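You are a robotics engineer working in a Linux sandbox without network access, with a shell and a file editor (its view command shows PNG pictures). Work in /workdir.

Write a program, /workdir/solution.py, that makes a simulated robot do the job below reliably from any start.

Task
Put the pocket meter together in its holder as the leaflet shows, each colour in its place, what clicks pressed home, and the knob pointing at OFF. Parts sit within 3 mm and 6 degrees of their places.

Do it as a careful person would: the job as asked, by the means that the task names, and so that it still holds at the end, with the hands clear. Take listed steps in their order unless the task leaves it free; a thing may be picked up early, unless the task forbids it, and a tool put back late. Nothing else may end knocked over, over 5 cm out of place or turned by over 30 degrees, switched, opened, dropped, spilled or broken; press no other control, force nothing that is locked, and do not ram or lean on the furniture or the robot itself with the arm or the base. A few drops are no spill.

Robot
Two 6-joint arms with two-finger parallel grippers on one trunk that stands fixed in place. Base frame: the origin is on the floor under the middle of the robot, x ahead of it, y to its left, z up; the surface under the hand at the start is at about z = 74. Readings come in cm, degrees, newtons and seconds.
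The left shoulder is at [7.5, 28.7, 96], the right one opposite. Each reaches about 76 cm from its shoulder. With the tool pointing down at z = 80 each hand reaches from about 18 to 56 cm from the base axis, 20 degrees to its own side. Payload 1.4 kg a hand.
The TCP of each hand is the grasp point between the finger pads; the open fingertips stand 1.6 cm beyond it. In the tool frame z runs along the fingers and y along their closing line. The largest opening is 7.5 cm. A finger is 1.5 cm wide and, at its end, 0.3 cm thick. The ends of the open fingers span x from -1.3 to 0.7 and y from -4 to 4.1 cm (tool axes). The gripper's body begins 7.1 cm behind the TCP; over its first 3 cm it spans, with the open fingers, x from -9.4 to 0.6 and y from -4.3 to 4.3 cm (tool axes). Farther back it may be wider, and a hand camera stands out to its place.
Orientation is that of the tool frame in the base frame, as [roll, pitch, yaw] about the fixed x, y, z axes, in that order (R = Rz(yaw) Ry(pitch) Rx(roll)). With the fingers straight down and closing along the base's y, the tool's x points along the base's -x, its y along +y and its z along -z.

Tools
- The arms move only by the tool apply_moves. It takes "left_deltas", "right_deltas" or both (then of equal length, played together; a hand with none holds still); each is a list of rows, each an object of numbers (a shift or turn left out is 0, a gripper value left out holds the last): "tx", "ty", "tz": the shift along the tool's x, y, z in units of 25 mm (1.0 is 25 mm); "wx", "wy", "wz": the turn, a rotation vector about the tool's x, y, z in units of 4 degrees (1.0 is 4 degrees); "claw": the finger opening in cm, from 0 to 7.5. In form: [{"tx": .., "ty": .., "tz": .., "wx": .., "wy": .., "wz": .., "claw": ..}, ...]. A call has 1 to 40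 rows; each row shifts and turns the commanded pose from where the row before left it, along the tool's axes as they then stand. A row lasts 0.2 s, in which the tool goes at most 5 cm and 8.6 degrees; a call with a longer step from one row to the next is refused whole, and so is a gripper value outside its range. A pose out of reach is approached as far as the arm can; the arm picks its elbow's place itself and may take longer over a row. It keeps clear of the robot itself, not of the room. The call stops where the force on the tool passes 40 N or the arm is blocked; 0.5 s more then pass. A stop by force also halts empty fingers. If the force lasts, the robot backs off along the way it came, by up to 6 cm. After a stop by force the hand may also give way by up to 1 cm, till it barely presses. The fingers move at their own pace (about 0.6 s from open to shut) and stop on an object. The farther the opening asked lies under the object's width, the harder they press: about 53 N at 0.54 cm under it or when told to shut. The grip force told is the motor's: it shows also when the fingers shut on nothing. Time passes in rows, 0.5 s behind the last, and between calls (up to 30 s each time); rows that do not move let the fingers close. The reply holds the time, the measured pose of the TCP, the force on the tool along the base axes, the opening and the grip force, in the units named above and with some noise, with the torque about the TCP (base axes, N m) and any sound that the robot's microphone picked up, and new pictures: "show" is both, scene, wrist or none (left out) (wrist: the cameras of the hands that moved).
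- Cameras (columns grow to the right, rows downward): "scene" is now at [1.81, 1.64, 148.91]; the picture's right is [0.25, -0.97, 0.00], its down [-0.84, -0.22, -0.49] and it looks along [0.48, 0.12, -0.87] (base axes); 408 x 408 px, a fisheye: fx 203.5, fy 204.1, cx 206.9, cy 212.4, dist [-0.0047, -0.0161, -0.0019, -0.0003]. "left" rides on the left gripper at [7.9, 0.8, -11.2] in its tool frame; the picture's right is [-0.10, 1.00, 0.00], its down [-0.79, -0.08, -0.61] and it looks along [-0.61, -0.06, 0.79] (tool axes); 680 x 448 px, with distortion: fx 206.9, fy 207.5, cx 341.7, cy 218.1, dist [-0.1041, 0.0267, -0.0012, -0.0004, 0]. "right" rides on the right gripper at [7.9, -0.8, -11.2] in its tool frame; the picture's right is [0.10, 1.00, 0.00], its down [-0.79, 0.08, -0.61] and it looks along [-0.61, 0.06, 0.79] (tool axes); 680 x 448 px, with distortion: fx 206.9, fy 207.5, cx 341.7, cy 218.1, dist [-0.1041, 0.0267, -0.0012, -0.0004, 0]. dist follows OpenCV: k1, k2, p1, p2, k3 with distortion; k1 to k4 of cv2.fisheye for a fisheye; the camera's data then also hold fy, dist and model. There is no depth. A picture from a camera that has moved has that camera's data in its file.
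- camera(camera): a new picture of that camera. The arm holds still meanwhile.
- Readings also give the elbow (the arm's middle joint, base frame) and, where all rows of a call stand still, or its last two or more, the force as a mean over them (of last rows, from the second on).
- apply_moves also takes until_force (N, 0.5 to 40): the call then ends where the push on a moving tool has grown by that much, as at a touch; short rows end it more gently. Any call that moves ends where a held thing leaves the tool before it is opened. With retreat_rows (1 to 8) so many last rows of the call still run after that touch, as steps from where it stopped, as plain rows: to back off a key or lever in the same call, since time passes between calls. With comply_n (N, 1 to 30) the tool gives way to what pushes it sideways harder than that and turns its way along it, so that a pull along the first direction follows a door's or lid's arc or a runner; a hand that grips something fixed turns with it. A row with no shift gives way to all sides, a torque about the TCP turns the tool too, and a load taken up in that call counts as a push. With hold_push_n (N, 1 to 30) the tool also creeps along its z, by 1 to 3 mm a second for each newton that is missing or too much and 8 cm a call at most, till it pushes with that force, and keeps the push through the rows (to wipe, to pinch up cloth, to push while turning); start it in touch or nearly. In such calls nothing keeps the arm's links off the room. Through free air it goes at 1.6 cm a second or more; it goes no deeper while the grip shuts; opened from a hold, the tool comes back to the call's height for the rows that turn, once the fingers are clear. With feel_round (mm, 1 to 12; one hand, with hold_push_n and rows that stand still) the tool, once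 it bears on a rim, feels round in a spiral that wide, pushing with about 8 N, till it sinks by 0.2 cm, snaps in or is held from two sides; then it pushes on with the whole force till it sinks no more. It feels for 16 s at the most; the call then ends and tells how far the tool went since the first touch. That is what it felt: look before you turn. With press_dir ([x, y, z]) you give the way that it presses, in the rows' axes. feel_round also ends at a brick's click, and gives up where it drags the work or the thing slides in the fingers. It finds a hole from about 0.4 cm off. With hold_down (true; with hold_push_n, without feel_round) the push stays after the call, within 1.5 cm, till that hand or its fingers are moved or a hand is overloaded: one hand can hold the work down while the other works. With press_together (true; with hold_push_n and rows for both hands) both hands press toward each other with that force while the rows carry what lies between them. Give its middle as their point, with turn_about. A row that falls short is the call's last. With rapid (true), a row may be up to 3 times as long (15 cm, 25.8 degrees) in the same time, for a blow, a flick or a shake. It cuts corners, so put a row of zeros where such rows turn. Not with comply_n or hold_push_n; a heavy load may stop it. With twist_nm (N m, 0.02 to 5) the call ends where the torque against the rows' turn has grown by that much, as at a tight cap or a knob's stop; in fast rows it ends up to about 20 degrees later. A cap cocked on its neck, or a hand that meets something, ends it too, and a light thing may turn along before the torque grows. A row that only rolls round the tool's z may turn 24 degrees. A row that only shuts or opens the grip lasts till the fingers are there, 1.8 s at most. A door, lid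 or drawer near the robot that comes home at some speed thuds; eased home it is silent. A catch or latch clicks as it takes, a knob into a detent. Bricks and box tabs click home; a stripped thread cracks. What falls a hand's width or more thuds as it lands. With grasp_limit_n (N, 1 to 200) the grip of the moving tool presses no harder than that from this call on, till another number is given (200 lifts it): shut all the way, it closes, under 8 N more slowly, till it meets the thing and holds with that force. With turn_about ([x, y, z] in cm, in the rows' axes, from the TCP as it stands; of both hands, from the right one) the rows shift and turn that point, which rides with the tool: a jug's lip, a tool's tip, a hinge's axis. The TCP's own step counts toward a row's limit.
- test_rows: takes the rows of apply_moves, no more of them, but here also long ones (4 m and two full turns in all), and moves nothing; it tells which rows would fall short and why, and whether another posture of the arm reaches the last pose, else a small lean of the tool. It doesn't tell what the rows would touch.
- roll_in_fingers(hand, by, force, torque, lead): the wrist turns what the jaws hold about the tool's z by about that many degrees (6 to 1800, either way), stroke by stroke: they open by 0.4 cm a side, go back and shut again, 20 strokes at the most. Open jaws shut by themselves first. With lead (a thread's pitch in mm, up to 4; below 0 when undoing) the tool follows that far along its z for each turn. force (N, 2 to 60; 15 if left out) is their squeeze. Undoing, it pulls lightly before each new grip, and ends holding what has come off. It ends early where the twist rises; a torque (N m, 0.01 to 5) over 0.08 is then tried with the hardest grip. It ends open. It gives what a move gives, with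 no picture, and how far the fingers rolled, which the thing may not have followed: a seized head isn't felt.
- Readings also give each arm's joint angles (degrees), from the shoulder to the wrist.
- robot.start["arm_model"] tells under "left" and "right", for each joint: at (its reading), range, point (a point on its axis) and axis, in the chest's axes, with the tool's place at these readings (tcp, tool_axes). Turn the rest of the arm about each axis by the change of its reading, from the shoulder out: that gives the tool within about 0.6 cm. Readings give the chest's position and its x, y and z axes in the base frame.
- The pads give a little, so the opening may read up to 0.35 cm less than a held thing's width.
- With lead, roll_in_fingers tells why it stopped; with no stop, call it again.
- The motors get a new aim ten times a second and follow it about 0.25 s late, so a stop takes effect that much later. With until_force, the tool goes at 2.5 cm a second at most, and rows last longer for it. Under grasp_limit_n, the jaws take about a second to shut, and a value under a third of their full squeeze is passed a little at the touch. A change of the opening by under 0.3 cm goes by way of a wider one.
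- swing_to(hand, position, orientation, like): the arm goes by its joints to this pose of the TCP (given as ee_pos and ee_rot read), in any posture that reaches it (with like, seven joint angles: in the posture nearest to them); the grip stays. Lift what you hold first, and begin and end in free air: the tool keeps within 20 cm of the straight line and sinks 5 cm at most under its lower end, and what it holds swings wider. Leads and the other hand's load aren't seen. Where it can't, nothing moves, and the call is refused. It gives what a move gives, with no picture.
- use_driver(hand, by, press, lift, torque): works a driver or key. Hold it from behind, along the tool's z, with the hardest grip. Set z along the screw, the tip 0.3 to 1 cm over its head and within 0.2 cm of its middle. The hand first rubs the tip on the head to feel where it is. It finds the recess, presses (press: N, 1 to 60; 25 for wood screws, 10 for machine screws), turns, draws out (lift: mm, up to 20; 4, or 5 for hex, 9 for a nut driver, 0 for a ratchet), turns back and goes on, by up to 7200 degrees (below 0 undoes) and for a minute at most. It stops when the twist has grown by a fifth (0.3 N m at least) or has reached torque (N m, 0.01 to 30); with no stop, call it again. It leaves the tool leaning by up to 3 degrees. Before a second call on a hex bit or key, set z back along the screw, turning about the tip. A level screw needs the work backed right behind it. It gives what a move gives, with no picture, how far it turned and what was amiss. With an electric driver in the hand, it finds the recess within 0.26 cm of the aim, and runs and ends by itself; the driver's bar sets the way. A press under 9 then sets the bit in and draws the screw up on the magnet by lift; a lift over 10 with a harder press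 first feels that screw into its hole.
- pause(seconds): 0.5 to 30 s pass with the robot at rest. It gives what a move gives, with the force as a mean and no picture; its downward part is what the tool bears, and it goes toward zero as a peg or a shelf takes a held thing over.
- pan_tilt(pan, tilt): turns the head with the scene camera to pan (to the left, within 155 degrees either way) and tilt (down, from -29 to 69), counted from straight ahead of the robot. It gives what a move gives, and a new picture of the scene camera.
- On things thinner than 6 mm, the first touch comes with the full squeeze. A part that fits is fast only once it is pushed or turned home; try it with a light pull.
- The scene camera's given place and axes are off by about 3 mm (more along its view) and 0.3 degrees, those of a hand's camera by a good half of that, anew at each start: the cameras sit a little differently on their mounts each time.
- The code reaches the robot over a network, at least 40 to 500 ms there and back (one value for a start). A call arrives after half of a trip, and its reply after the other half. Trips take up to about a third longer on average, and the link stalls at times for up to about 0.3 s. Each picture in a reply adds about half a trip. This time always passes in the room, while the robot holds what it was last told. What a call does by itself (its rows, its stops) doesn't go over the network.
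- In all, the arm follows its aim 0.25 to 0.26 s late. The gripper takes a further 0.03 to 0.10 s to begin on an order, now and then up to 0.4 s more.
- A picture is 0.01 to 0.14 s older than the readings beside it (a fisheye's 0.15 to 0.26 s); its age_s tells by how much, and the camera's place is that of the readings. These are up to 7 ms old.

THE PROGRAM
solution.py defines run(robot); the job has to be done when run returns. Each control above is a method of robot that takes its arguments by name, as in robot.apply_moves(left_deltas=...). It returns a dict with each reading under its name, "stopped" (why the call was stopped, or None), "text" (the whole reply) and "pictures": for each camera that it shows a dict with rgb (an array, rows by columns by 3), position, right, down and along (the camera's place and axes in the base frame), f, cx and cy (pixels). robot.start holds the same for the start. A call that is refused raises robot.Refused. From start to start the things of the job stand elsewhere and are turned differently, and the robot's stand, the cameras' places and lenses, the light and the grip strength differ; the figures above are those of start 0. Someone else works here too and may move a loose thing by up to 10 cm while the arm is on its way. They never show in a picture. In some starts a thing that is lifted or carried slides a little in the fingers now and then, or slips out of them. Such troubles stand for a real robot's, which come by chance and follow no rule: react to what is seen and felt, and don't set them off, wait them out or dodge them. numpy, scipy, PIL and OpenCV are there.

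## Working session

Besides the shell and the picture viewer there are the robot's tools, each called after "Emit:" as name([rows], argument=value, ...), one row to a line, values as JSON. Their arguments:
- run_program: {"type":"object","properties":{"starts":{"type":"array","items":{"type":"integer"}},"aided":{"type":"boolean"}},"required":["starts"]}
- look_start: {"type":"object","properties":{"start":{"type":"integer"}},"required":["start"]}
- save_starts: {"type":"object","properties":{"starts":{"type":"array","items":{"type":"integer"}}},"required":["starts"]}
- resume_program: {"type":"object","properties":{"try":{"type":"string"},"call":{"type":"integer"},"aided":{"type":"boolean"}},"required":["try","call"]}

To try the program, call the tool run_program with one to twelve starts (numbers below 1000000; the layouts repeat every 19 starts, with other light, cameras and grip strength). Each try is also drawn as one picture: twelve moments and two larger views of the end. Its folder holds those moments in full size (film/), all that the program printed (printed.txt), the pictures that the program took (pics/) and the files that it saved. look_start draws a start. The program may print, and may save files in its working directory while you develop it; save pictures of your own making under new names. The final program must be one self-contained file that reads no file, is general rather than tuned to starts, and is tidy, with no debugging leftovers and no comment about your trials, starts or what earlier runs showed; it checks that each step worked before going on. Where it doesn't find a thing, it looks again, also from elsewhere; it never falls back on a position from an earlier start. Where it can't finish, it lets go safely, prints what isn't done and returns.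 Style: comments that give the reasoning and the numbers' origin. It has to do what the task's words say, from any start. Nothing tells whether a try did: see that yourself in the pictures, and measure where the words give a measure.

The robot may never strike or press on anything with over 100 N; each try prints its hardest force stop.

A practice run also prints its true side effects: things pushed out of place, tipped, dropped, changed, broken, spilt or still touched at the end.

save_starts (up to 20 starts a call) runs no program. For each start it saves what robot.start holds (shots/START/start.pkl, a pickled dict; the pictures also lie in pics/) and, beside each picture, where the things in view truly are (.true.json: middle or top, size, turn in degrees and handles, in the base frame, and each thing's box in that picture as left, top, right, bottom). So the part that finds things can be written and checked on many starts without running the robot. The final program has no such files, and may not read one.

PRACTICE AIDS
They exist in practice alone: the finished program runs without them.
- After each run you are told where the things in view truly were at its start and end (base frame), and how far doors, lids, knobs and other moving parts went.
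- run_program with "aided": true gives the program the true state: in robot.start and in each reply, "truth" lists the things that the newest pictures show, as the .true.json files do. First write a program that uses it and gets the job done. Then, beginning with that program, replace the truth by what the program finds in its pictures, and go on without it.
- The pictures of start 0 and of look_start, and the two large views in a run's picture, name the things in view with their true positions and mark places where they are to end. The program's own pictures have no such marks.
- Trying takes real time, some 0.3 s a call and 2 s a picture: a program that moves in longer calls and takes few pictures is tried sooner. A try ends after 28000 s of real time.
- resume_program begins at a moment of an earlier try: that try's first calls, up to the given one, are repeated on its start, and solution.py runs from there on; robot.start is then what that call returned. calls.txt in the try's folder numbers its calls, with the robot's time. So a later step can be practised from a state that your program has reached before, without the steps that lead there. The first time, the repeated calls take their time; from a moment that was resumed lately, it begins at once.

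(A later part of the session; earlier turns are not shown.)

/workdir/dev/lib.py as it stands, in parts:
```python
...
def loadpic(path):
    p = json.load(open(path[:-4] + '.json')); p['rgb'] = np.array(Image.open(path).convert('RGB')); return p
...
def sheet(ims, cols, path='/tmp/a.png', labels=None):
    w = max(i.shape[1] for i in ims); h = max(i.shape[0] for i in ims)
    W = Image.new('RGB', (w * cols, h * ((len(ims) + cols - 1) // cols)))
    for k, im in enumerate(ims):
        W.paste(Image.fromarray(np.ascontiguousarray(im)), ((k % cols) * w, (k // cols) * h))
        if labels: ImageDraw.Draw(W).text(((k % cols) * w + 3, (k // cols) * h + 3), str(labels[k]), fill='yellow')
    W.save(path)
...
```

```bash
cd /workdir && cat src/c_models.py src/d_vision.py
```

```text
# ---------------------------------------------------------------- the things
# Sizes are those of the kit, measured in close pictures. Each thing's frame lies in the middle of
# its underside, with its axes as in the finished meter: x to the display's end, y to the left.

TABLE = 74.0
BLUE, GREY, SLATE, STEEL = (85, 120, 145), (142, 148, 140), (105, 110, 104), (170, 172, 175)
PURPLE, CREAM, GREEN, PALE_GREEN = (85, 62, 125), (195, 190, 165), (35, 105, 38), (130, 150, 118)
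BLACK, WHITE, RED, ORANGE = (42, 43, 44), (205, 205, 198), (180, 42, 35), (210, 120, 50)
YELLOW, GOLD, BRASS = (190, 150, 40), (165, 150, 70), (150, 130, 85)
SIDES = (-1, 1)
FILM = 0.004        # the thickness given to print and paint


def ring(x, y, outer, inner, z, colour, ground):
    return [disc(x, y, outer, z, z + FILM, colour), disc(x, y, inner, z, z + 1.5 * FILM, ground)]


def bore(x, y, diameter, z, colour):
    """A hole, as the dark spot that it makes in the face at z."""
    return disc(x, y, diameter, z, z + 2 * FILM, 0.4 * np.array(colour))


def fence(x0, x1, half, thick, z0, z1, colour):
    """Four walls, given by their outer faces."""
    return [box(x0, x1, s * half, s * (half - thick), z0, z1, colour) for s in SIDES] \
        + [box(x, x + s * thick, -half, half, z0, z1, colour) for x, s in ((x0, 1), (x1, -1))]


def bevelled(x0, x1, y0, y1, z0, z1, bevel, colour):
    corners = [(x, y, z) for x in ((x0, 1), (x1, -1)) for y in ((y0, 1), (y1, -1)) for z in ((z0, 1), (z1, -1))]
    return Solid([[v + s * bevel * (k != free) for k, (v, s) in enumerate(corner)]
                  for corner in corners for free in range(3)], colour)


def holder_shape():
    """The holder with the back shell in it; its frame lies on the table."""
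    plate, floor = 0.5, 0.81
    solids = [slab(0, 0, 18.12, 9.92, 0, plate, STEEL), slab(0, 0, 16.3, 5.9, plate, floor, PURPLE)]
    solids += fence(-8.2, 8.2, 3.0, 0.3, plate, 2.8, PURPLE)
    solids += fence(-7.9, 7.9, 2.7, 0.18, floor, 3.05, PURPLE)
    for s in SIDES:
        solids += [box(x0, x1, s * 3.05, s * 3.74, plate, 1.49, CREAM)
                   for x0, x1 in ((-8.95, -6.24), (-1.2, 1.2), (6.24, 8.95))]
        solids += [box(s * 8.25, s * 8.95, y0, y1, plate, 1.49, CREAM)
                   for y0, y1 in ((-3.05, -1.44), (-0.8, 0.8), (1.44, 3.05))]
        solids += [box(x - 0.51, x + 0.51, s * 1.81, s * 2.6, floor, 2.62, PURPLE) for x in (-7.2, 1.4, 7.2)]
        solids += [box(x - 0.1, x + 0.1, s * 1.41, s * 2.6, floor, 1.49, PURPLE) for x in (-4.52, -1.48)]
        solids += [part for t in SIDES for part in ring(t * 5.24, s * 4.4, 0.77, 0.46, plate, BLACK, STEEL)]
        solids += [slab(-3.0 + s * 0.62, -2.04, 0.55, 0.45, floor, floor + FILM, CREAM)]
    solids += [slab(-3.0, 0.26, 2.32, 4.02, floor, floor + FILM, CREAM),
               slab(-3.0, 0.26, 2.32 - 0.25, 4.02 - 0.25, floor, floor + 2 * FILM, PURPLE)]
    return Shape(solids)


def board_shape():
    top = 0.16
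    solids = [slab(0, 0, 15.33, 4.95, 0, top, GREEN),
              slab(-3.4, 0, 1.16, 0.63, top, 0.34, BLACK),
              round_(0.6, 0, [(0.68, top), (0.68, 1.0), (0.56, 1.11)], SLATE)]
    solids += fence(2.76, 5.63, 2.45, 0.17, top, 0.51, WHITE)
    for k, (outer, inner) in enumerate(((3.03, 2.74), (2.4, 2.13), (1.81, 1.48))):
        solids += ring(0.6, 0, outer, inner, top + k * FILM, GOLD, GREEN)
    for s, colour in ((1, WHITE), (-1, ORANGE)):
        solids += [slab(6.6, s * 1.3, 0.94, 0.94, top, 0.91, BLACK),
                   disc(6.6, s * 1.3, 0.37, 0.91, 1.51, SLATE),
                   slab(-3.39, s * 1.3, 1.42, 1.23, top, top + FILM, colour),
                   disc(-6.58, s * 1.31, 0.56, top, 2.6, YELLOW), bore(-6.58, s * 1.31, 0.31, 2.6, BLACK)]
        for t in SIDES:
            x = -3.39 + t * 1.29
            solids += [slab(x, s * 1.3, 0.6, 0.71, top, 0.56, BRASS),
                       slab(-3.39 + t * 1.74, s * 1.3, 0.1, 0.59, top, 0.98, BRASS)]
            solids += [slab(x, s * 1.3 + u * 0.44, 0.6, 0.12, top, 1.12, BRASS) for u in SIDES]
    return Shape(solids)


def front_shape():
    top = 1.8
    solids = [slab(0, 0, 16.4, 6.0, 0, top, CREAM), bore(0.58, 0, 0.85, top, BLACK),
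              box(3.35, 5.0, -1.85, 1.85, top, top + FILM, SLATE, False),
              disc(2.29, 0, 0.3, top, top + FILM, RED)]
    for s, colour in ((1, BLACK), (-1, RED)):
        solids += ring(-6.6, s * 1.3, 2.17, 1.72, top, colour, CREAM)
        solids += [bore(-6.6, s * 1.3, 0.85, top, BLACK), bore(6.58, s * 1.3, 1.19, top, BLACK)]
    return Shape(solids)


def mat_shape():
    """The parts board with the fuses' cradles."""
    top = 0.8
    return Shape([bevelled(-11.5, 11.5, -9.2, 9.2, -0.2, top, 0.13, GREY)])


def cradle_shape():
    return Shape([slab(s * 1.2, 0, 0.48, 1.16, 0, 0.76, BLACK) for s in SIDES])


def fuse_shape(colour):
    lying = pose((0, 0, 0.31), (0, 90, 0))
    return Shape([disc(0, 0, 0.6, -1.0, 1.0, colour, frame=lying)]
                 + [disc(0, 0, 0.6, s * 1.0, s * 1.6, STEEL, frame=lying) for s in SIDES])


def battery_shape():
    """Its terminals point to -y."""
    return Shape([bevelled(-1.31, 1.31, -1.14, 2.45, 0, 1.68, 0.13, RED),
                  bevelled(-1.31, 1.31, -2.03, -1.14, 0, 1.68, 0.13, BLACK)]
                 + [disc(s * 0.6, 0, 0.58, 2.0, 2.45, STEEL, frame=pose((0, 0, 0.85), (90, 0, 0))) for s in SIDES])


def button_shape(colour):
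    return Shape([round_(0, 0, [(1.08, 0), (1.08, 1.21), (0.81, 1.38)], colour)])


def collar_shape(colour):
    return Shape([disc(0, 0, 1.56, 0, 0.98, colour), bore(0, 0, 0.97, 0.98, colour)])


def knob_shape():
    """The arrow points along x."""
    top = 2.18
    return Shape([round_(0, 0, [(0.55, 0), (0.75, 0.12), (0.75, 0.68)], PURPLE), disc(0, 0, 2.88, 0.68, 1.08, PURPLE),
                  bevelled(-1.4, 1.4, -0.45, 0.45, 0.9, top, 0.17, PURPLE),
                  Solid([(x, y, z) for x, y in ((1.31, 0), (0.29, 0.29), (0.29, -0.29)) for z in (top, top + FILM)], WHITE)])


def finger_shape(side):
    """In the tool's frame with the fingers shut. Sections are (z, x from, x to, y from, y to)."""
    tip, knee, root = (1.5, -0.62, 0.59, 0.0, 0.27), (-1.14, -2.9, 0.57, 0.06, 0.75), (-5.99, -5.49, 0.53, 0.37, 2.81)
    return Shape([Solid([(x, side * y, z) for z, x0, x1, y0, y1 in pair for x in (x0, x1) for y in (y0, y1)], BLACK)
                  for pair in ((tip, knee), (knee, root))])


SHAPES = {
    1: finger_shape(1), -1: finger_shape(-1),
    'palm': Shape([box(-9.4, 0.9, -6.5, 6.5, -12.0, -6.0, BLACK, False)]),
    'table': Shape([box(-40, 45, -25, 60, -3, 0, BLUE, False)]),
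    'holder': holder_shape(), 'mat': mat_shape(), 'tray': Shape([bevelled(-10, 10, -7.6, 7.6, -0.2, 0.8, 0.13, BLACK)]),
    'cradle': cradle_shape(), 'stand': Shape([disc(0, 0, 1.98, 0, 0.76, SLATE), bore(0, 0, 1.0, 0.76, SLATE)]),
    'battery': battery_shape(), 'board': board_shape(), 'front shell': front_shape(), 'knob': knob_shape(),
    'white fuse': fuse_shape(WHITE), 'orange fuse': fuse_shape(ORANGE),
    'white button': button_shape(WHITE), 'black button': button_shape(BLACK),
    'black collar': collar_shape(BLACK), 'red collar': collar_shape(RED),
    'rotor': Shape([disc(0, 0, 3.17, 0, 0.36, YELLOW), disc(0, 0, 1.55, 0.36, 1.32, YELLOW), bore(0, 0, 0.97, 1.32, YELLOW)]),
    'display': Shape([slab(0, 0, 2.4, 4.4, 0, 1.16, CREAM), slab(0, 0, 2.26, 4.3, 1.16, 1.39, PALE_GREEN)]),
}


# ---------------------------------------------------------------- pictures

# Brightness and two colour differences; these weigh more, as shade and glare change them less.
CHANNELS = np.array([[0.33, 0.34, 0.33], [0.8, -0.8, 0.0], [-0.4, -0.4, 0.8]], np.float32)
ACROSS = np.arange(-3.75, 4, 0.5)       # where, in pixels, an edge's expected profile is sampled


class View:
    """One picture, its lens, and the camera's pose (right, down, along), first as it was read."""

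    def __init__(self, picture):
        self.rgb = np.asarray(picture['rgb'], np.float32)
        self.image = self.rgb @ CHANNELS.T
        self.focal = np.array([picture['f'], picture.get('fy', picture['f'])])
        self.centre = np.array([picture['cx'], picture['cy']])
        self.dist = np.asarray(picture['dist'], float)
        self.fisheye = picture['model'] == 'fisheye'
        self.T = np.eye(4)
        self.T[:3, :3] = Rotation.from_matrix(np.c_[picture['right'], picture['down'], picture['along']]).as_matrix()
        self.T[:3, 3] = picture['position']
        self.read = self.T.copy()

    def bend(self, n):
        x, y = n[..., 0], n[..., 1]
        r2 = x * x + y * y
        if self.fisheye:
            angle = np.arctan(np.sqrt(r2) + 1e-9)
            return n * (angle * np.polyval([*self.dist[::-1], 1], angle ** 2) / (np.sqrt(r2) + 1e-9))[..., None]
        k1, k2, p1, p2, k3 = self.dist
        scale = 1 + r2 * (k1 + r2 * (k2 + r2 * k3))
        return np.stack([x * scale + 2 * p1 * x * y + p2 * (r2 + 2 * x * x),
                         y * scale + 2 * p2 * x * y + p1 * (r2 + 2 * y * y)], -1)

    def project(self, points):
        local = apply(inv(self.T), points)
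        return self.bend(local[..., :2] / np.maximum(local[..., 2:], 0.05)) * self.focal + self.centre

    def rays(self, pixels):
        K = np.array([[self.focal[0], 0, self.centre[0]], [0, self.focal[1], self.centre[1]], [0, 0, 1]])
        pixels = np.asarray(pixels, float).reshape(-1, 1, 2)
        if self.fisheye:
            n = cv2.fisheye.undistortPoints(pixels, K, self.dist)
        else:
            n = cv2.undistortPointsIter(pixels, K, self.dist, None, None, (cv2.TERM_CRITERIA_COUNT, 15, 0))
        rays = np.c_[n.reshape(-1, 2), np.ones(len(n))] @ self.T[:3, :3].T
        return rays / np.linalg.norm(rays, axis=1)[:, None]

    def on_level(self, pixels, z):
        rays = self.rays(pixels)
        return self.T[:3, 3] + rays * ((z - self.T[2, 3]) / rays[:, 2])[:, None]

    def shows(self, pixels, margin=4):
        """Inside the picture, and not in the hand cameras' far corners, which are smeared."""
        size = np.array(self.rgb.shape[1::-1])
        return ((pixels > margin) & (pixels < size - 1 - margin)).all(-1) \
            & (np.linalg.norm((pixels - self.centre) / self.focal, axis=-1) < 1.45)

    def sample(self, image, pixels):
        """Values at a two-dimensional array of pixels."""
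        return cv2.remap(image, pixels.astype(np.float32), None, cv2.INTER_LINEAR, borderMode=cv2.BORDER_REPLICATE)


class Trace:
    """Points on those edges of bodies[index] that a view should show, each with the change of
    colour that is expected across it."""

    def __init__(self, view, bodies, index, spacing=3.0):
        shape, T = bodies[index]
        eye = view.T[:3, 3]
        a, b, n1, n2 = shape.edges.transpose(1, 0, 2)
        to_eye = apply(inv(T), eye) - a
        front1, front2 = (to_eye * n1).sum(1) > 0, (to_eye * n2).sum(1) > 0
        outline_or_crease = (front1 != front2) | (front1 & ((n1 * n2).sum(1) < 0.8))
        length = np.linalg.norm(b - a, axis=1) * view.focal[0] / np.linalg.norm(to_eye, axis=1)
        ends = np.cumsum(length * outline_or_crease)
        marks = np.arange(spacing / 2, ends[-1], spacing)
        edge = np.searchsorted(ends, marks)
        points = b[edge] + (a - b)[edge] * ((ends[edge] - marks) / length[edge])[:, None]
        world = apply(T, points)
        pixels = view.project(world)
        along = view.project(apply(T, points + 1e-3 * (b - a)[edge])) - pixels
        normal = np.c_[-along[:, 1], along[:, 0]] / (np.linalg.norm(along, axis=1)[:, None] + 1e-12)
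        distance = np.linalg.norm(world - eye, axis=1)
        keep = np.flatnonzero(view.shows(pixels))
        keep = keep[cast(bodies, eye, (world[keep] - eye) / distance[keep, None])[0] > distance[keep] - 0.03]
        self.profile = np.zeros((0, len(ACROSS) - 1, 3))
        if len(keep):
            spots = pixels[keep, None] + normal[keep, None] * ACROSS[:, None]
            colours = cast(bodies, eye, view.rays(spots))[1].reshape(len(keep), -1, 3)
            self.profile = np.nan_to_num(np.diff(colours @ CHANNELS.T, axis=1))
        clear = np.linalg.norm(self.profile[:, len(ACROSS) // 2 - 1], axis=1) > 12
        keep, self.profile = keep[clear], self.profile[clear]
        self.view, self.index = view, index
        self.points, self.normal, self.edge = points[keep], normal[keep], edge[keep]
        self.solid = shape.owner[self.edge]
        self.pixels = pixels[keep]

    def respond(self, T, reach):
        """Slides each expected profile across its edge, in half pixels to +-reach. Gives the shifts
        and how strongly the picture answers (1: just as expected)."""
        shifts = np.arange(-2 * reach, 2 * reach + 1) / 2
        self.pixels = self.view.project(apply(T, self.points))
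        if not len(self.points):
            return shifts, np.zeros((0, len(shifts)))
        steps = np.arange(ACROSS[0] - reach, ACROSS[-1] + reach + 0.1, 0.5)
        seen = self.view.sample(self.view.image, self.pixels[:, None] + self.normal[:, None] * steps[:, None])
        taps = self.profile * np.exp(-0.5 * ((ACROSS[1:] - 0.25) / 2.0) ** 2)[:, None]

        def slide(change):
            windows = np.lib.stride_tricks.sliding_window_view(change, taps.shape[1], axis=1)
            return gaussian_filter1d(np.einsum('nsck,nkc->ns', windows, taps), 1.0, axis=1, mode='nearest')

        # The same done to the expected profile, blurred as the lens does (about 0.8 px), gives the
        # answer's proper height, and how far neighbouring edges pull its peak aside.
        ideal = slide(gaussian_filter1d(np.pad(self.profile, ((0, 0), (4, 4), (0, 0))), 1.6, axis=1))
        self.strength = np.sqrt(np.maximum(ideal[:, 4], 1e-6))
        self.pull = 0.5 * peak_between(ideal[:, 3], ideal[:, 4], ideal[:, 5])
        return shifts, slide(np.diff(seen, axis=1)) / self.strength[:, None] ** 2

    def measure(self, T, reach):
        """Finds each edge within reach: sets where it lies along its normal, and its weight."""
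        shifts, answer = self.respond(T, reach)
        self.found = self.weight = self.answer = np.zeros(len(answer))
        if not len(answer):
            return
        inner = answer[:, 1:-1]
        peaks = (inner > answer[:, :-2]) & (inner >= answer[:, 2:])
        merit = np.where(peaks, np.minimum(inner, 1.0 + 0.1 * inner) * np.exp(-(shifts[1:-1] / reach) ** 2), 0)
        best, rows = merit.argmax(1) + 1, np.arange(len(answer))
        shift = shifts[best] + 0.5 * peak_between(*(answer[rows, best + k] for k in (-1, 0, 1))) - self.pull
        self.found = (self.pixels * self.normal).sum(1) + shift
        self.answer = np.where(merit.max(1) > 0, answer[rows, best], 0)
        # Edges of under about 30 grey levels (strength 13) count for less; so do weak answers.
        self.weight = np.clip(self.answer * self.strength / 13, 0, 1) ** 2 * np.clip(self.answer * 3 - 0.45, 0, 1)

    def misses(self, T):
        return self.found - (self.view.project(apply(T, self.points)) * self.normal).sum(1)

    def slopes(self, T, about):
        """Pixels along each normal for a shift (cm) of the body and a turn (degrees) about a point."""
        world = apply(T, self.points)
        pixels = self.view.project(world)
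        shift = np.stack([((self.view.project(world + 1e-3 * e) - pixels) * self.normal).sum(1) / 1e-3
                          for e in np.eye(3)], 1)
        return np.c_[shift, np.radians(np.cross(world - about, shift))]

    def score(self, T):
        """The share of the expected edges that the picture shows within about half a pixel."""
        self.measure(T, 2)
        if len(self.points) < 6:
            return 0.0
        weight = np.minimum(self.strength / 20, 1)
        good = np.clip(self.answer * 2, 0, 1) * np.exp(-0.5 * (self.misses(T) / 0.7) ** 2)
        return float(good @ weight / weight.sum())


def peak_between(left, middle, right):
    """The top of a parabola through three values, in steps from the middle one."""
    return np.clip(0.5 * (right - left) / np.maximum(2 * middle - left - right, 1e-9), -1.5, 1.5)


def solve(traces, poses, get, put, prior, sigma, reaches, camera=False):
    """Robust least squares for one pose, of a body or (camera) of a view, from traced edges.
    get and put read and write that pose; it is held to prior by sigma (cm, degrees, or a matrix of
    information). Gives the information matrix that the edges alone hold."""
    stiff = np.diag(1 / np.square(sigma)) if np.ndim(sigma) == 1 else sigma
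    information = np.zeros((6, 6))
    for reach in reaches:
        for trace in traces:
            trace.measure(poses(trace), reach)
        J = np.vstack([t.slopes(poses(t), get()[:3, 3]) for t in traces]) * (-1 if camera else 1)
        miss = np.concatenate([t.misses(poses(t)) for t in traces])
        weight = np.concatenate([t.weight for t in traces])
        off, step = gap(get(), prior), np.zeros(6)
        for width in np.geomspace(reach, max(0.4, reach / 6), 6):
            # Neighbouring points err together, so each counts as if it were good to 0.6 px only.
            w = weight / (1 + ((miss - J @ step) / width) ** 2) ** 2 / 0.6 ** 2
            information = J.T @ (J * w[:, None])
            step = np.linalg.solve(information + stiff, J.T @ (w * miss) - stiff @ off)
        put(nudge(get(), step))
    return information


def fit_view(view, bodies, indices, sigma, rounds=((8, 5), (3, 2, 2)), spacing=4.0, prior=None):
    """Corrects the camera's pose by bodies whose places are known. Gives the edges' score."""
    prior = view.T.copy() if prior is None else prior
    for reaches in rounds:
        traces = [Trace(view, bodies, i, spacing) for i in indices]
        view.information = solve(traces, lambda t: bodies[t.index][1], lambda: view.T,
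                                 lambda T: setattr(view, 'T', T), prior, sigma, reaches, camera=True)
    counts = [len(t.points) for t in traces]
    return np.dot([t.score(bodies[t.index][1]) for t in traces], counts) / max(sum(counts), 1)
```

```bash
cd /workdir && cat dev/lib.py dev/base.py dev/bundle.py; cat solution.py | head -80
```

```text
import glob, pickle, json, sys
for f in sorted(glob.glob('/workdir/src/[a-z]_*.py')): exec(compile(open(f).read(), f, 'exec'))
np.set_printoptions(suppress=True, linewidth=200, precision=3)
from PIL import Image, ImageDraw
def loadpic(path):
    p = json.load(open(path[:-4] + '.json')); p['rgb'] = np.array(Image.open(path).convert('RGB')); return p
def render(view, bodies, crop=None, ss=1):
    h, w = view.rgb.shape[:2]; l, t, r, b = crop or (0, 0, w, h)
    u, v = np.meshgrid(l + (np.arange((r - l) * ss) + .5) / ss - .5, t + (np.arange((b - t) * ss) + .5) / ss - .5)
    c = cast(bodies, view.T[:3, 3], view.rays(np.stack([u, v], -1)))[1]
    return np.nan_to_num(c).reshape(*u.shape, 3).clip(0, 255).astype(np.uint8)
def overlay(view, bodies, indices, crop=None, sc=3, spacing=2.5):
    h, w = view.rgb.shape[:2]; l, t, r, b = crop or (0, 0, w, h)
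    im = cv2.warpAffine(view.rgb.astype(np.uint8), np.array([[sc, 0, (.5 - l) * sc - .5], [0, sc, (.5 - t) * sc - .5]]), ((r - l) * sc, (b - t) * sc), flags=cv2.INTER_CUBIC)
    for i in indices:
        tr = Trace(view, bodies, i, spacing); tr.measure(bodies[i][1], 2); m = tr.misses(bodies[i][1])
        for p, wt, mm in zip(tr.pixels, tr.weight, m):
            q = ((p - [l, t] + .5) * sc - .5) * 16
            cv2.circle(im, (int(q[0]), int(q[1])), 14, (0, 255, 0) if wt > .3 and abs(mm) < .6 else (255, 255, 0) if wt > .3 else (255, 0, 0), -1, cv2.LINE_AA, 4)
    return im[::-1, ::-1] if not view.fisheye else im
def sheet(ims, cols, path='/tmp/a.png', labels=None):
    w = max(i.shape[1] for i in ims); h = max(i.shape[0] for i in ims)
    W = Image.new('RGB', (w * cols, h * ((len(ims) + cols - 1) // cols)))
    for k, im in enumerate(ims):
        W.paste(Image.fromarray(np.ascontiguousarray(im)), ((k % cols) * w, (k // cols) * h))
        if labels: ImageDraw.Draw(W).text(((k % cols) * w + 3, (k // cols) * h + 3), str(labels[k]), fill='yellow')
    W.save(path)
def ortho(view, T, xr, yr, z, ppc=60, grid=True):
    """top view of plane z in frame T: X up, Y left"""
    xs = np.arange(xr[1], xr[0], -1 / ppc); ys = np.arange(yr[1], yr[0], -1 / ppc)
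    Y, X = np.meshgrid(ys, xs)
    px = view.project(apply(T, np.stack([X, Y, np.full_like(X, z)], -1)))
    im = cv2.remap(view.rgb, px.astype(np.float32), None, cv2.INTER_CUBIC).clip(0, 255).astype(np.uint8)
    if grid:
        for x in range(int(np.ceil(xr[0])), int(xr[1]) + 1):
            for y in range(int(np.ceil(yr[0])), int(yr[1]) + 1):
                cv2.drawMarker(im, (int(round((yr[1] - y) * ppc)), int(round((xr[1] - x) * ppc))), (0, 255, 255) if x and y else (255, 0, 0), cv2.MARKER_CROSS, 7)
    return im
def tool(r,side):
    T=np.eye(4); T[:3,:3]=Rotation.from_euler('xyz',r[side+'_ee_rot'],degrees=True).as_matrix(); T[:3,3]=r[side+'_ee_pos']; return T
def handbodies(T,w): return [(SHAPES[s],T@flat(0,s*w/2,0)) for s in SIDES]+[(SHAPES['palm'],T)]
def mount_of(r,side):
    v=View(r['pictures'][side]); v.T=inv(tool(r,side))@v.T
    b=handbodies(np.eye(4),r[side+'_gripper_width'])+[(SHAPES['table'],pose((-20,-15,12),(180,0,0)))]
    fit_view(v,b,[0,1],(.2,.2,.2,.2,.2,.2),rounds=((6,4),(3,2,2)),spacing=2)
    return v.T
NAMES={'meter board':'board','display block':'display','switch rotor':'rotor','block battery':'battery','meter front shell':'front shell','range knob':'knob','black socket collar':'black collar','red socket collar':'red collar','parts board':'mat','meter back shell':'holder'}
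def truth_poses(things):
    out={}
    for t in things:
        n=NAMES.get(t['name'],t['name'])
        if n in SHAPES: out[n]=flat(*t['centre'][:2],74 if n in('mat','holder') else t['foot_top_z'][0],t['yaw']+90)
    return out
def start_truth(st):
    out={}
    for c in ('left','right','scene'): out.update(truth_poses(json.load(open(f'/workdir/shots/{st%19}/pics/000_{c}.true.json'))['things']))
    return out
import numpy as np, cv2, pickle, time
from scipy.spatial.transform import Rotation as Rot

def rpy(r): return Rot.from_euler('xyz', r, degrees=True).as_matrix()
def rz(a): return Rot.from_euler('z', a, degrees=True).as_matrix()
def ry(a): return Rot.from_euler('y', a, degrees=True).as_matrix()
def rx(a): return Rot.from_euler('x', a, degrees=True).as_matrix()
DOWN = np.diag([-1., 1., -1.])
def rv(R): return np.degrees(Rot.from_matrix(R).as_rotvec())
def vr(v): return Rot.from_rotvec(np.radians(v)).as_matrix()

def unproject(pic, uv):
    uv = np.asarray(uv, float).reshape(-1, 1, 2)
    K = np.array([[pic['f'], 0, pic['cx']], [0, pic['fy'], pic['cy']], [0, 0, 1]])
    if pic['model'] == 'fisheye':
        n = cv2.fisheye.undistortPoints(uv, K, np.asarray(pic['dist'], float))
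    else:
        n = cv2.undistortPointsIter(uv, K, np.asarray(pic['dist'], float), None, None, (3, 40, 1e-9))
    n = n.reshape(-1, 2)
    A = np.array([pic['right'], pic['down'], pic['along']])
    return np.c_[n, np.ones(len(n))] @ A
def onplane(pic, uv, z):
    d = unproject(pic, uv); p = np.asarray(pic['position'])
    return p + d * ((z - p[2]) / d[:, 2])[:, None]


CANON = np.array([[0, 0, 1.], [0, 1, 0], [-1, 0, 0]])
LIM = np.array([[-148, 173], [-88, 118], [2, 175], [-88, 88], [2, 178], [-118, 118.]])
FORE, BEND = np.hypot(24.5, 6.0), np.degrees(np.arctan2(6.0, 24.5))
WRIST = np.array([4.4, 0, 16.63])
def fk(side, q):
    sg = 1 if side == 'left' else -1
    th = q[1] + q[2] - 90 + q[3]
    a, b, t = np.radians([q[1], q[1] + q[2] - BEND, th])
    r = 2 + 26.4 * np.sin(a) + FORE * np.sin(b) + 7.4 * np.cos(t)
    z = 96 + 26.4 * np.cos(a) + FORE * np.cos(b) - 7.4 * np.sin(t)
    Z = rz(-sg * q[0])
    R = Z @ Rot.from_euler('YZX', [th, sg * (q[4] - 90), -sg * q[5]], degrees=True).as_matrix() @ CANON
    return np.array([6, 30 * sg, 0]) + Z @ [r, 0, z] + R @ WRIST, R
def ik(side, p, R):
    sg = 1 if side == 'left' else -1
    W = p - R @ WRIST - [6, 30 * sg, 96]
    phi = np.degrees(np.arctan2(W[1], W[0]))
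    M = rz(-phi) @ R @ CANON.T
    th = np.degrees(np.arctan2(-M[2, 0], M[0, 0])); psi = np.degrees(np.arcsin(M[1, 0])); chi = np.degrees(np.arctan2(-M[1, 2], M[1, 1]))
    r = np.hypot(W[0], W[1]) - 2 - 7.4 * np.cos(np.radians(th)); z = W[2] + 7.4 * np.sin(np.radians(th))
    c = (r * r + z * z - 26.4 ** 2 - FORE ** 2) / (2 * 26.4 * FORE)
    if abs(c) >= 1: return None
    e = np.arccos(c)
    q2 = np.degrees(np.arctan2(r, z) - np.arctan2(FORE * np.sin(e), 26.4 + FORE * np.cos(e)))
    q3 = np.degrees(e) + BEND
    return np.array([-sg * phi, q2, q3, th + 90 - q2 - q3, 90 + sg * psi, -sg * chi])
def reachable(side, p, R, m=3):
    q = ik(side, np.array(p, float), R)
    return q is not None and q[2] > 28 and np.all(q > LIM[:, 0] + m) and np.all(q < LIM[:, 1] - m)
def hand(yaw, lean=0): return rz(yaw) @ ry(-lean) @ DOWN

LOG = []
class Arm:
    def __init__(s, robot, side):
        s.robot, s.side = robot, side
        s.r = robot.start
        s.p, s.R = s.pose()
        s.claw = 7.5
    def pose(s): return np.array(s.r[s.side + '_ee_pos']), rpy(s.r[s.side + '_ee_rot'])
    def q(s): return np.array(s.r[s.side + '_joint angles'])[[0, 1, 3, 4, 5, 6]]
    def rows(s, p, R, step=3.0, turn=6.0):
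        n = int(max(1, np.ceil(np.linalg.norm(p - s.p) / step), np.ceil(np.linalg.norm(rv(s.R.T @ R)) / turn)))
        w = rv(s.R.T @ R) / n; d = (p - s.p) / n
        out = []; Rc = s.R
        for i in range(n):
            t = Rc.T @ d / 2.5
            out.append(dict(tx=t[0], ty=t[1], tz=t[2], wx=w[0] / 4, wy=w[1] / 4, wz=w[2] / 4))
            Rc = Rc @ vr(w)
        return [{k: float(v) for k, v in r.items()} for r in out]
    def go(s, p, R=None, claw=None, step=3.0, turn=6.0, still=0, tag='', **kw):
        p = np.array(p, float); R = s.R if R is None else R
        if not reachable(s.side, p, R, 0): print('UNREACHABLE', tag, p); return None
        rows = s.rows(p, R, step, turn) + [dict(tx=0.)] * still
        if claw is not None: rows[0] = dict(rows[0], claw=claw); s.claw = claw
        while rows:
            s.r = s.robot.apply_moves(**{s.side + '_deltas': rows[:40]}, **kw)
            rows = rows[40:]
            if s.r['stopped']: break
        s.p, s.R = p, R
        LOG.append(dict(side=s.side, p=p, R=R, tag=tag, r=s.r))
        return s.r
    def report(s, tag=''):
        p, R = s.pose()
        print(tag, s.side, 't', s.r['t'], 'cmd', s.p.round(2), 'err', (p - s.p).round(2), 'dq', (ik(s.side, s.p, s.R) - ik(s.side, p, R)).round(2), 'F', s.r[s.side + '_contact_force'], 'w', s.r[s.side + '_gripper_width'], s.r[s.side + '_grip_force'], s.r['stopped'] or '')
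def save_log(): pickle.dump(LOG, open('log.pkl', 'wb'))
np.set_printoptions(suppress=True, linewidth=200)
exec(open('/workdir/dev/lib.py').read())
import re
TPL='/workdir/dev/models.tpl'
def params():
    return {k:float(v) for k,v in re.findall(r'\{(\w+)=(-?[\d.]+)\}',open(TPL).read())}
def source(p,nd=None):
    return re.sub(r'\{(\w+)(=-?[\d.]+)?\}',lambda m:repr(round(float(p[m.group(1)]),nd or 6)),open(TPL).read())
def store(p):
    s=re.sub(r'\{(\w+)=-?[\d.]+\}',lambda m:'{%s=%s}'%(m.group(1),round(float(p[m.group(1)]),2)),open(TPL).read()); open(TPL,'w').write(s)
def bake(): open('/workdir/src/c_models.py','w').write('\n\n'+source(params(),2))
class Lite:
    def __init__(s,points,colour,traced=True): s.points=np.asarray(points,float)
class LiteShape:
    def __init__(s,solids): s.points=np.vstack([x.points for x in solids])
def build(p,lite=False):
    g=dict(globals())
    if lite:
        exec(open('/workdir/src/b_solids.py').read(),g); g['Solid']=Lite; g['Shape']=LiteShape
    exec(source(p),g); return g['SHAPES']
def bundle(obs,things,p,free,fixed=(),iters=3,reach=2,spacing=2.5,sig=0.15,verbose=True,group=None,csig=(2,2,2,5,5,5)):
    group=group or list(range(len(obs))); ng=max(group)+1; C0=[obs[group.index(g)][0].T.copy() for g in range(ng)]
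    """obs: list of (view, {name:(shape key, thing key)}, traced names); things: key -> [T, sigma6]"""
    p0=dict(p); T0={k:v[0].copy() for k,v in things.items()}
    for it in range(iters):
        SH=build(p); base=build(p,True); D={k:[] for k in SH}
        for j,n in enumerate(free):
            q=dict(p); q[n]+=1e-3; S=build(q,True)
            for k in SH:
                d=(S[k].points-base[k].points)/1e-3
                if np.abs(d).max()>1e-6: D[k].append((j,d))
        keys=list(things); npar=len(free); N=npar+6*len(keys)+6*ng
        blocks=[]
        for vi,(view,items,traced) in enumerate(obs):
            bodies=[(SH[s],things[t][0] if isinstance(t,str) else t) for s,t in items]
            for i in traced:
                s,t=items[i]; T=bodies[i][1]; tr=Trace(view,bodies,i,spacing)
                if len(tr.points)<4: continue
                tr.measure(T,reach); sh=SH[s]
                a,b=sh.edges[tr.edge,0],sh.edges[tr.edge,1]
                off=np.cumsum([0]+[len(x.points) for x in sh.solids])
                own=np.repeat(np.arange(len(sh.solids)),np.diff(off))
                pen=(own[None]!=tr.solid[:,None])*10.
                ia=(np.linalg.norm(a[:,None]-sh.points[None],axis=2)+pen).argmin(1); ib=(np.linalg.norm(b[:,None]-sh.points[None],axis=2)+pen).argmin(1)
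                f=(np.linalg.norm(tr.points-a,axis=1)/np.linalg.norm(b-a,axis=1))[:,None]
                Jb=tr.slopes(T,T[:3,3]); Jc=-tr.slopes(T,view.T[:3,3])
                cols=[j for j,_ in D[s]]; Jp=np.array([(((1-f)*d[ia]+f*d[ib])@T[:3,:3].T*Jb[:,:3]).sum(1) for _,d in D[s]]).reshape(-1,len(f)).T
                ti=npar+6*keys.index(t); ci=npar+6*len(keys)+6*group[vi]
                blocks.append((np.array(cols+list(range(ti,ti+6))+list(range(ci,ci+6)),int),np.c_[Jp,Jb,Jc],tr.misses(T),tr.weight,s))
        S=np.r_[np.full(npar,sig),np.concatenate([things[k][1] for k in keys]),np.tile(csig,ng)]
        off=np.r_[[p[n]-p0[n] for n in free],np.concatenate([gap(things[k][0],T0[k]) for k in keys]),np.concatenate([gap(obs[group.index(g)][0].T,C0[g]) for g in range(ng)])]
        x=np.zeros(N)
        for width in np.geomspace(reach,0.5,5):
            H=np.diag(1/S**2); g=-off/S**2
            for c,J,m,w,s in blocks:
                w=w/(1+((m-J@x[c])/width)**2)**2/0.6**2
                H[np.ix_(c,c)]+=J.T@(J*w[:,None]); g[c]+=J.T@(w*m)
            x=np.linalg.solve(H,g)
        for j,n in enumerate(free): p[n]+=x[j]
        for j,k in enumerate(keys): things[k][0]=nudge(things[k][0],x[npar+6*j:npar+6*j+6])
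        for j,o in enumerate(obs): o[0].T=nudge(o[0].T,x[npar+6*len(keys)+6*group[j]:][:6])
        st={}
        for c,J,m,w,s in blocks: st.setdefault(s,[]).append(np.c_[m-J@x[c],w])
        if verbose: print(it,' '.join(f"{s}:{np.median(np.abs((e:=np.vstack(v))[e[:,1]>.3,0])):.2f}/{(e[:,1]>.3).mean():.2f}" for s,v in st.items()),flush=True)
    sd=np.sqrt(np.diag(np.linalg.inv(H)))
    if verbose: print(' '.join(f'{n}={p[n]:.2f}({p[n]-p0[n]:+.2f},{sd[j]:.2f})' for j,n in enumerate(free)))
    return p
import numpy as np, cv2, pickle, time
from scipy.spatial.transform import Rotation as Rot

def rpy(r): return Rot.from_euler('xyz', r, degrees=True).as_matrix()
def rz(a): return Rot.from_euler('z', a, degrees=True).as_matrix()
def ry(a): return Rot.from_euler('y', a, degrees=True).as_matrix()
def rx(a): return Rot.from_euler('x', a, degrees=True).as_matrix()
DOWN = np.diag([-1., 1., -1.])
def rv(R): return np.degrees(Rot.from_matrix(R).as_rotvec())
def vr(v): return Rot.from_rotvec(np.radians(v)).as_matrix()

def unproject(pic, uv):
    uv = np.asarray(uv, float).reshape(-1, 1, 2)
    K = np.array([[pic['f'], 0, pic['cx']], [0, pic['fy'], pic['cy']], [0, 0, 1]])
    if pic['model'] == 'fisheye':
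        n = cv2.fisheye.undistortPoints(uv, K, np.asarray(pic['dist'], float))
    else:
        n = cv2.undistortPointsIter(uv, K, np.asarray(pic['dist'], float), None, None, (3, 40, 1e-9))
    n = n.reshape(-1, 2)
    A = np.array([pic['right'], pic['down'], pic['along']])
    return np.c_[n, np.ones(len(n))] @ A
def onplane(pic, uv, z):
    d = unproject(pic, uv); p = np.asarray(pic['position'])
    return p + d * ((z - p[2]) / d[:, 2])[:, None]


CANON = np.array([[0, 0, 1.], [0, 1, 0], [-1, 0, 0]])
LIM = np.array([[-148, 173], [-88, 118], [2, 175], [-88, 88], [2, 178], [-118, 118.]])
FORE, BEND = np.hypot(24.5, 6.0), np.degrees(np.arctan2(6.0, 24.5))
WRIST = np.array([4.4, 0, 16.63])
def fk(side, q):
    sg = 1 if side == 'left' else -1
    th = q[1] + q[2] - 90 + q[3]
    a, b, t = np.radians([q[1], q[1] + q[2] - BEND, th])
    r = 2 + 26.4 * np.sin(a) + FORE * np.sin(b) + 7.4 * np.cos(t)
    z = 96 + 26.4 * np.cos(a) + FORE * np.cos(b) - 7.4 * np.sin(t)
    Z = rz(-sg * q[0])
    R = Z @ Rot.from_euler('YZX', [th, sg * (q[4] - 90), -sg * q[5]], degrees=True).as_matrix() @ CANON
    return np.array([6, 30 * sg, 0]) + Z @ [r, 0, z] + R @ WRIST, R
def ik(side, p, R):
    sg = 1 if side == 'left' else -1
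    W = p - R @ WRIST - [6, 30 * sg, 96]
    phi = np.degrees(np.arctan2(W[1], W[0]))
    M = rz(-phi) @ R @ CANON.T
    th = np.degrees(np.arctan2(-M[2, 0], M[0, 0])); psi = np.degrees(np.arcsin(M[1, 0])); chi = np.degrees(np.arctan2(-M[1, 2], M[1, 1]))
    r = np.hypot(W[0], W[1]) - 2 - 7.4 * np.cos(np.radians(th)); z = W[2] + 7.4 * np.sin(np.radians(th))
    c = (r * r + z * z - 26.4 ** 2 - FORE ** 2) / (2 * 26.4 * FORE)
    if abs(c) >= 1: return None
    e = np.arccos(c)
    q2 = np.degrees(np.arctan2(r, z) - np.arctan2(FORE * np.sin(e), 26.4 + FORE * np.cos(e)))
    q3 = np.degrees(e) + BEND
    return np.array([-sg * phi, q2, q3, th + 90 - q2 - q3, 90 + sg * psi, -sg * chi])
def reachable(side, p, R, m=3):
    q = ik(side, np.array(p, float), R)
    return q is not None and q[2] > 28 and np.all(q > LIM[:, 0] + m) and np.all(q < LIM[:, 1] - m)
def hand(yaw, lean=0): return rz(yaw) @ ry(-lean) @ DOWN

LOG = []
class Arm:
    def __init__(s, robot, side):
        s.robot, s.side = robot, side
        s.r = robot.start
        s.p, s.R = s.pose()
        s.claw = 7.5
    def pose(s): return np.array(s.r[s.side + '_ee_pos']), rpy(s.r[s.side + '_ee_rot'])
    def q(s): return np.array(s.r[s.side + '_joint angles'])[[0, 1, 3, 4, 5, 6]]
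    def rows(s, p, R, step=3.0, turn=6.0):
        n = int(max(1, np.ceil(np.linalg.norm(p - s.p) / step), np.ceil(np.linalg.norm(rv(s.R.T @ R)) / turn)))
        w = rv(s.R.T @ R) / n; d = (p - s.p) / n
        out = []; Rc = s.R
        for i in range(n):
            t = Rc.T @ d / 2.5
            out.append(dict(tx=t[0], ty=t[1], tz=t[2], wx=w[0] / 4, wy=w[1] / 4, wz=w[2] / 4))
            Rc = Rc @ vr(w)
        return [{k: float(v) for k, v in r.items()} for r in out]
    def go(s, p, R=None, claw=None, step=3.0, turn=6.0, still=0, tag='', **kw):
        p = np.array(p, float); R = s.R if R is None else R
        if not reachable(s.side, p, R, 0): print('UNREACHABLE', tag, p); return None
        rows = s.rows(p, R, step, turn) + [dict(tx=0.)] * still
        if claw is not None: rows[0] = dict(rows[0], claw=claw); s.claw = claw
```

View /workdir/start0/pics/000_scene.png

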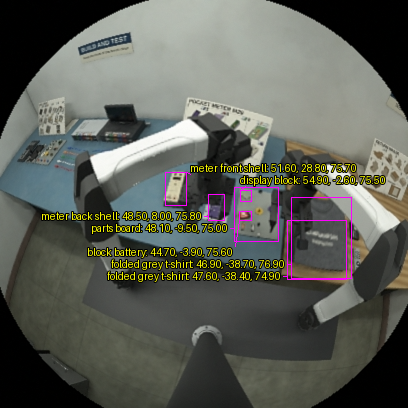

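```bash
cd /workdir && cat dev/e6.py; cat dev/fit004.py dev/th004.py; ls runs/004_start3 runs/008_start3; cat runs/008_start3/calls.txt | head -20; python -c "
import pickle,json
s=pickle.load(open('shots/0/start.pkl','rb'))
for k,v in s.items():
    if k not in ('pictures','text','arm_model'): print(k,v)
print({k:(v if k!='rgb' else v.shape) for k,v in s['pictures']['scene'].items()})
print(json.dumps(json.load(open('shots/0/pics/000_scene.true.json'))['things'][:3]))
"
```

```text
import os
def jpath(A, qs, still=0, tag=''):
    rows = []
    for q in qs:
        p, Rm = fk(A.side, q)
        rows += A.rows(p, Rm, 4.9, 8.5); A.p, A.R = p, Rm
    rows += [dict(tx=0.)] * still
    A.r = A.robot.apply_moves(**{A.side + '_deltas': rows})
    return show(A, tag)
def show(A, tag):
    p, R = A.pose(); qm = ik(A.side, p, R)
    print(tag, A.r['t'], 'cmd', A.p.round(2), 'p', p.round(2), 'e', (p - A.p).round(2), rv(R @ A.R.T).round(1), 'lag', (ik(A.side, A.p, A.R) - qm).round(2), 'F', A.r[A.side + '_contact_force'], A.r['stopped'] or '')
    return qm
def run(robot):
    st = int(os.getcwd().split('start')[-1]) if 'start' in os.getcwd() else -1
    print(os.getcwd())
    rng = np.random.default_rng(0)
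    L, R = Arm(robot, 'left'), Arm(robot, 'right'); A = L
    p0, R0 = np.array([38, 14, 88.]), hand(0, 10)
    A.go(p0 + [0, 0, 4], R0); A.go(p0, R0, still=2); q0 = ik(A.side, p0, R0)
    if st in (3, 22):
        for d in ([[1, 0, 0], [-1, 0, 0]] if st == 3 else [[0, 1, 0], [0, -1, 0], [0, 0, -1]]):
            for i in range(40 if st == 3 else 25):
                A.go(A.p + 0.05 * np.array(d), still=1); show(A, 'micro')
    if st == 41:
        for n, still in ((3, 4), (8, 3)):
            for i in range(14):
                top = ik(A.side, p0 + [0, 0, 3], R0) + np.array([-1.5, 0, 0, 0, -2, -2]); end = ik(A.side, p0 + [0.03 * i, 0.03 * i, -1.], R0)
                jpath(A, [top, top] + [top + (end - top) * k / n for k in range(1, n + 1)], still, f'hop{n}')
    if st == 60:
        d = np.array([.5, 1.3, 1.2, 1.3, .9, .9]) * [1, 1, -1, 1, 1, 1]
        for amps in ((2, 1.7, 1.45, 1.25, 1.1, 1, .9, .7), (2.5, 2, 1.6, 1.3, 1.0, .7)):
            for i in range(10):
                q = ik(A.side, p0 + rng.uniform(-.5, .5, 3), R0)
                jpath(A, [q + d * a * (-1) ** k for k, a in enumerate(amps) for _ in range(1 if len(amps) == 8 else 2)] + [q], 1, f'dither{len(amps)}')
    if st == 79:
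        r = robot.test_rows(left_deltas=[dict(tx=1.0)]); print(r)
        A.go([28, 16, 82], R0, claw=0); A.go([28, 16, 78], R0, still=2); show(A, 'above')
        def raw(rows, tag, **kw):
            A.r = robot.apply_moves(left_deltas=rows, **kw); show(A, tag); print('   ', A.r['text'].split('\n')[0][:300], [k for k in A.r if k not in robot.start])
        def down(d): t = A.R.T @ [0, 0, -d / 2.5]; return dict(tx=t[0], ty=t[1], tz=t[2])
        raw([down(.3)] * 20, 'until5', until_force=5); raw([dict(tx=0)] * 3, 'still')
        for i in range(3): raw([down(.5)] * 2 + [dict(tx=0)] * 2, 'push1')
        raw([down(-1.5)] * 4 + [dict(tx=0)] * 2, 'up6'); raw([down(1)] * 2 + [dict(tx=0)] * 2, 'down2')
        pd = list(map(float, A.R.T @ [0, 0, -1]))
        raw([dict(tx=0)] * 15, 'hold10', hold_push_n=10); raw([dict(tx=0)] * 3, 'still'); raw([down(-1.5)] * 2 + [dict(tx=0)] * 2, 'up3')
        raw([dict(tx=0)] * 15, 'hold20', hold_push_n=20); print(A.r['text']); raw([dict(tx=0)] * 3, 'still')
        raw([dict(tx=0)] * 5, 'feel', hold_push_n=10, feel_round=3, press_dir=pd); print(A.r['text']); raw([dict(tx=0)] * 3, 'still')
        raw([down(-1.5)] * 4 + [dict(tx=0)] * 2, 'up6')
exec(open('/workdir/dev/th004.py').read().split("if __name__")[0])
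r0=pickle.load(open('/workdir/shots/3/start.pkl','rb'))
M={s:mount_of(r0,s) for s in ('left','right')}
import os
if os.path.exists('/workdir/dev/fit004.pkl'): poses,things=pickle.load(open('/workdir/dev/fit004.pkl','rb'))
else: things={k:[T,np.array([.1,.1,.003,.003,.003,1.])] for k,T in TH.items()}
things['holder'][1][:]=1e-3
for k in ('knob','white fuse','orange fuse','board'): things[k][1][2]=.05
obs=[];names=[]
for f,T in poses.items():
    n=os.path.basename(f); i=int(n[:3]); side=n[4:-4]
    v=View(loadpic(f)); v.T=T.copy(); Tt=T@inv(M[side])
    items=[(k.rstrip('12'),k) for k in things if not(k=='knob' and i>=74)]
    traced=[j for j,(s,k) in enumerate(items) if k!='table' and norm(things[k][0][:3,3]-T[:3,3])<(34 if k in('mat','tray','holder') else 26) and not(i>=74 and k in('black collar',))]
    items+=[(s,Tt@flat(0,s*3.75,0)) for s in SIDES]+[('palm',Tt)]
    obs.append((v,items,traced)); names.append(f)
p=params(); free=[k for k in p if k[0]!='g']
if __name__=='__main__':
  if not os.path.exists('/workdir/dev/fit004.pkl'):
    bundle(obs,things,p,[],iters=2,reach=5,spacing=5)
  p=bundle(obs,things,p,free,iters=3,reach=2.5,sig=.1); p=bundle(obs,things,p,free,iters=2,reach=1.5,sig=.1)
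  for k,(T,_) in things.items(): print(k,gap(T,TH[k]))
  pickle.dump(({f:o[0].T for f,o in zip(names,obs)},things),open('/workdir/dev/fit004.pkl','wb')); pickle.dump(p,open('/tmp/pf.pkl','wb'))
exec(open('/workdir/dev/bundle.py').read())
poses=pickle.load(open('/workdir/dev/poses004.pkl','rb'))
P='/workdir/runs/004_start3/pics/'
TH=dict(table=flat(40,0,74),holder=flat(38.5,13,74),tray=flat(42.3,31.4,74,-14),mat=flat(42.2,-3.5,74,2),board=flat(41.2,27,75.8,-14))
TH.update({'front shell':flat(43.3,35.4,74.8,-14),'display':flat(51.7,-11.2,74.8,100),'rotor':flat(51,-6.8,74.8),'battery':flat(43.1,-.4,74.8,149),'white fuse':flat(33.9,-1.8,75.6,2),'orange fuse':flat(33.8,2.2,75.6,2),
 'cradle1':flat(33.9,-1.8,74.8,2),'cradle2':flat(33.8,2.2,74.8,2),'white button':flat(33.6,-10.4,74.8),'black button':flat(33.5,-6.2,74.8),'knob':flat(44.4,-9,74.9,2),'stand':flat(44.4,-9,74.8),'black collar':flat(36.8,-10.5,74.8),'red collar':flat(51.9,3.5,74.8)})
if __name__=='__main__':
  bodies=[(SHAPES[k.rstrip('12')],T) for k,T in TH.items()]
  ims=[]
  for n in ('009_left','034_left','065_right','072_right'):
    v=View(loadpic(P+n+'.png')); v.T=poses[P+n+'.png']
    ims+=[v.rgb[:300][::-1,::-1].astype(np.uint8),render(v,bodies,(0,0,680,300))[::-1,::-1]]
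  sheet(ims,2)
runs/004_start3:
calls.txt
film
film.png
log.pkl
pics
printed.txt
solution.py

runs/008_start3:
calls.txt
film
film.png
pics
printed.txt
solution.py
1 1.8 s apply_moves
2 3.4 s apply_moves
3 4.7 s apply_moves
4 6.0 s apply_moves
5 7.2 s apply_moves
6 8.5 s apply_moves
7 9.8 s apply_moves
8 11.0 s apply_moves
9 12.3 s apply_moves
10 13.5 s apply_moves
11 14.8 s apply_moves
12 16.0 s apply_moves
13 17.3 s apply_moves
14 18.5 s apply_moves
15 19.8 s apply_moves
16 21.1 s apply_moves
17 22.3 s apply_moves
18 23.6 s apply_moves
19 24.8 s apply_moves
20 26.1 s apply_moves
stopped None
t 0.0
left_ee_pos [25.98, 7.94, 101.48]
left_ee_rot [-179.2, -0.1, 179.1]
left_contact_force [-0.5, -1.2, -0.4]
left_wrist_torque [0.0, 0.02, -0.04]
left_gripper_width 7.48
left_grip_force 0.1
left_joint angles [41.9, 12.6, 0.0, 82.6, 84.3, 89.3, 41.0]
left_elbow [12.07, 25.06, 121.52]
right_ee_pos [29.99, -14.75, 96.18]
right_ee_rot [179.3, 0.0, -179.7]
right_contact_force [1.6, 0.2, -0.6]
right_wrist_torque [-0.01, -0.01, 0.0]
right_gripper_width 7.49
right_grip_force 0.0
right_joint angles [27.9, 10.8, 0.0, 96.9, 72.0, 89.3, 27.6]
right_elbow [11.97, -26.63, 121.86]
chest position [0.01, -0.02, 96.0]
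chest axes [[1.0, 0.0, 0.0], [0.0, 1.0, 0.0], [0.0, 0.0, 1.0]]
head pan, tilt [14.4, 60.4]
{'position': array([  1.81,   1.64, 148.91]), 'right': array([ 0.2484, -0.9687,  0.    ]), 'down': array([-0.8425, -0.216 , -0.4935]), 'along': array([ 0.478 ,  0.1226, -0.8698]), 'f': 203.5, 'cx': 206.9, 'cy': 212.4, 'fy': 204.1, 'dist': array([-0.0047, -0.0161, -0.0019, -0.0003]), 'model': 'fisheye', 'age_s': 0.204, 'rgb': (408, 408, 3)}
[{"name": "meter board", "centre": [52.6, 20.1, 77.1], "size": [4.9, 15.3, 2.6], "yaw": -84.0, "tilt": 0, "foot_top_z": [75.8, 78.4]}, {"name": "display block", "centre": [54.9, -2.6, 75.5], "size": [4.4, 2.4, 1.4], "yaw": 58.0, "tilt": 0, "foot_top_z": [74.8, 76.2], "box": [240, 190, 251, 201]}, {"name": "switch rotor", "centre": [48.5, -9.8, 75.5], "size": [3.2, 3.0, 1.4], "yaw": -81.0, "tilt": 0, "foot_top_z": [74.8, 76.2]}]
```

```bash
cd /workdir && ls runs/004_start3/pics | grep png | tr '\n' ' '; python -c "
exec(open('dev/lib.py').read())
P='runs/004_start3/pics/'
sheet([loadpic(P+n+'.png')['rgb'][::-1,::-1] for n in ('009_left','034_left','065_right','072_right')],2)
"; cat runs/009_start79/printed.txt | head -60
```

```text
000_left.png 000_right.png 000_scene.png 003_left.png 005_left.png 006_left.png 007_left.png 009_left.png 010_left.png 012_left.png 013_left.png 014_left.png 016_left.png 017_left.png 019_left.png 020_left.png 021_left.png 024_left.png 026_left.png 027_left.png 028_left.png 030_left.png 031_left.png 033_left.png 034_left.png 035_left.png 037_left.png 038_left.png 040_left.png 041_left.png 044_left.png 045_left.png 046_left.png 048_left.png 053_right.png 054_right.png 055_right.png 057_right.png 058_right.png 060_right.png 061_right.png 062_right.png 064_right.png 065_right.png 067_right.png 068_right.png 070_right.png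 071_right.png 072_right.png 074_right.png 075_right.png 076_right.png 078_right.png 079_right.png 081_right.png 
```

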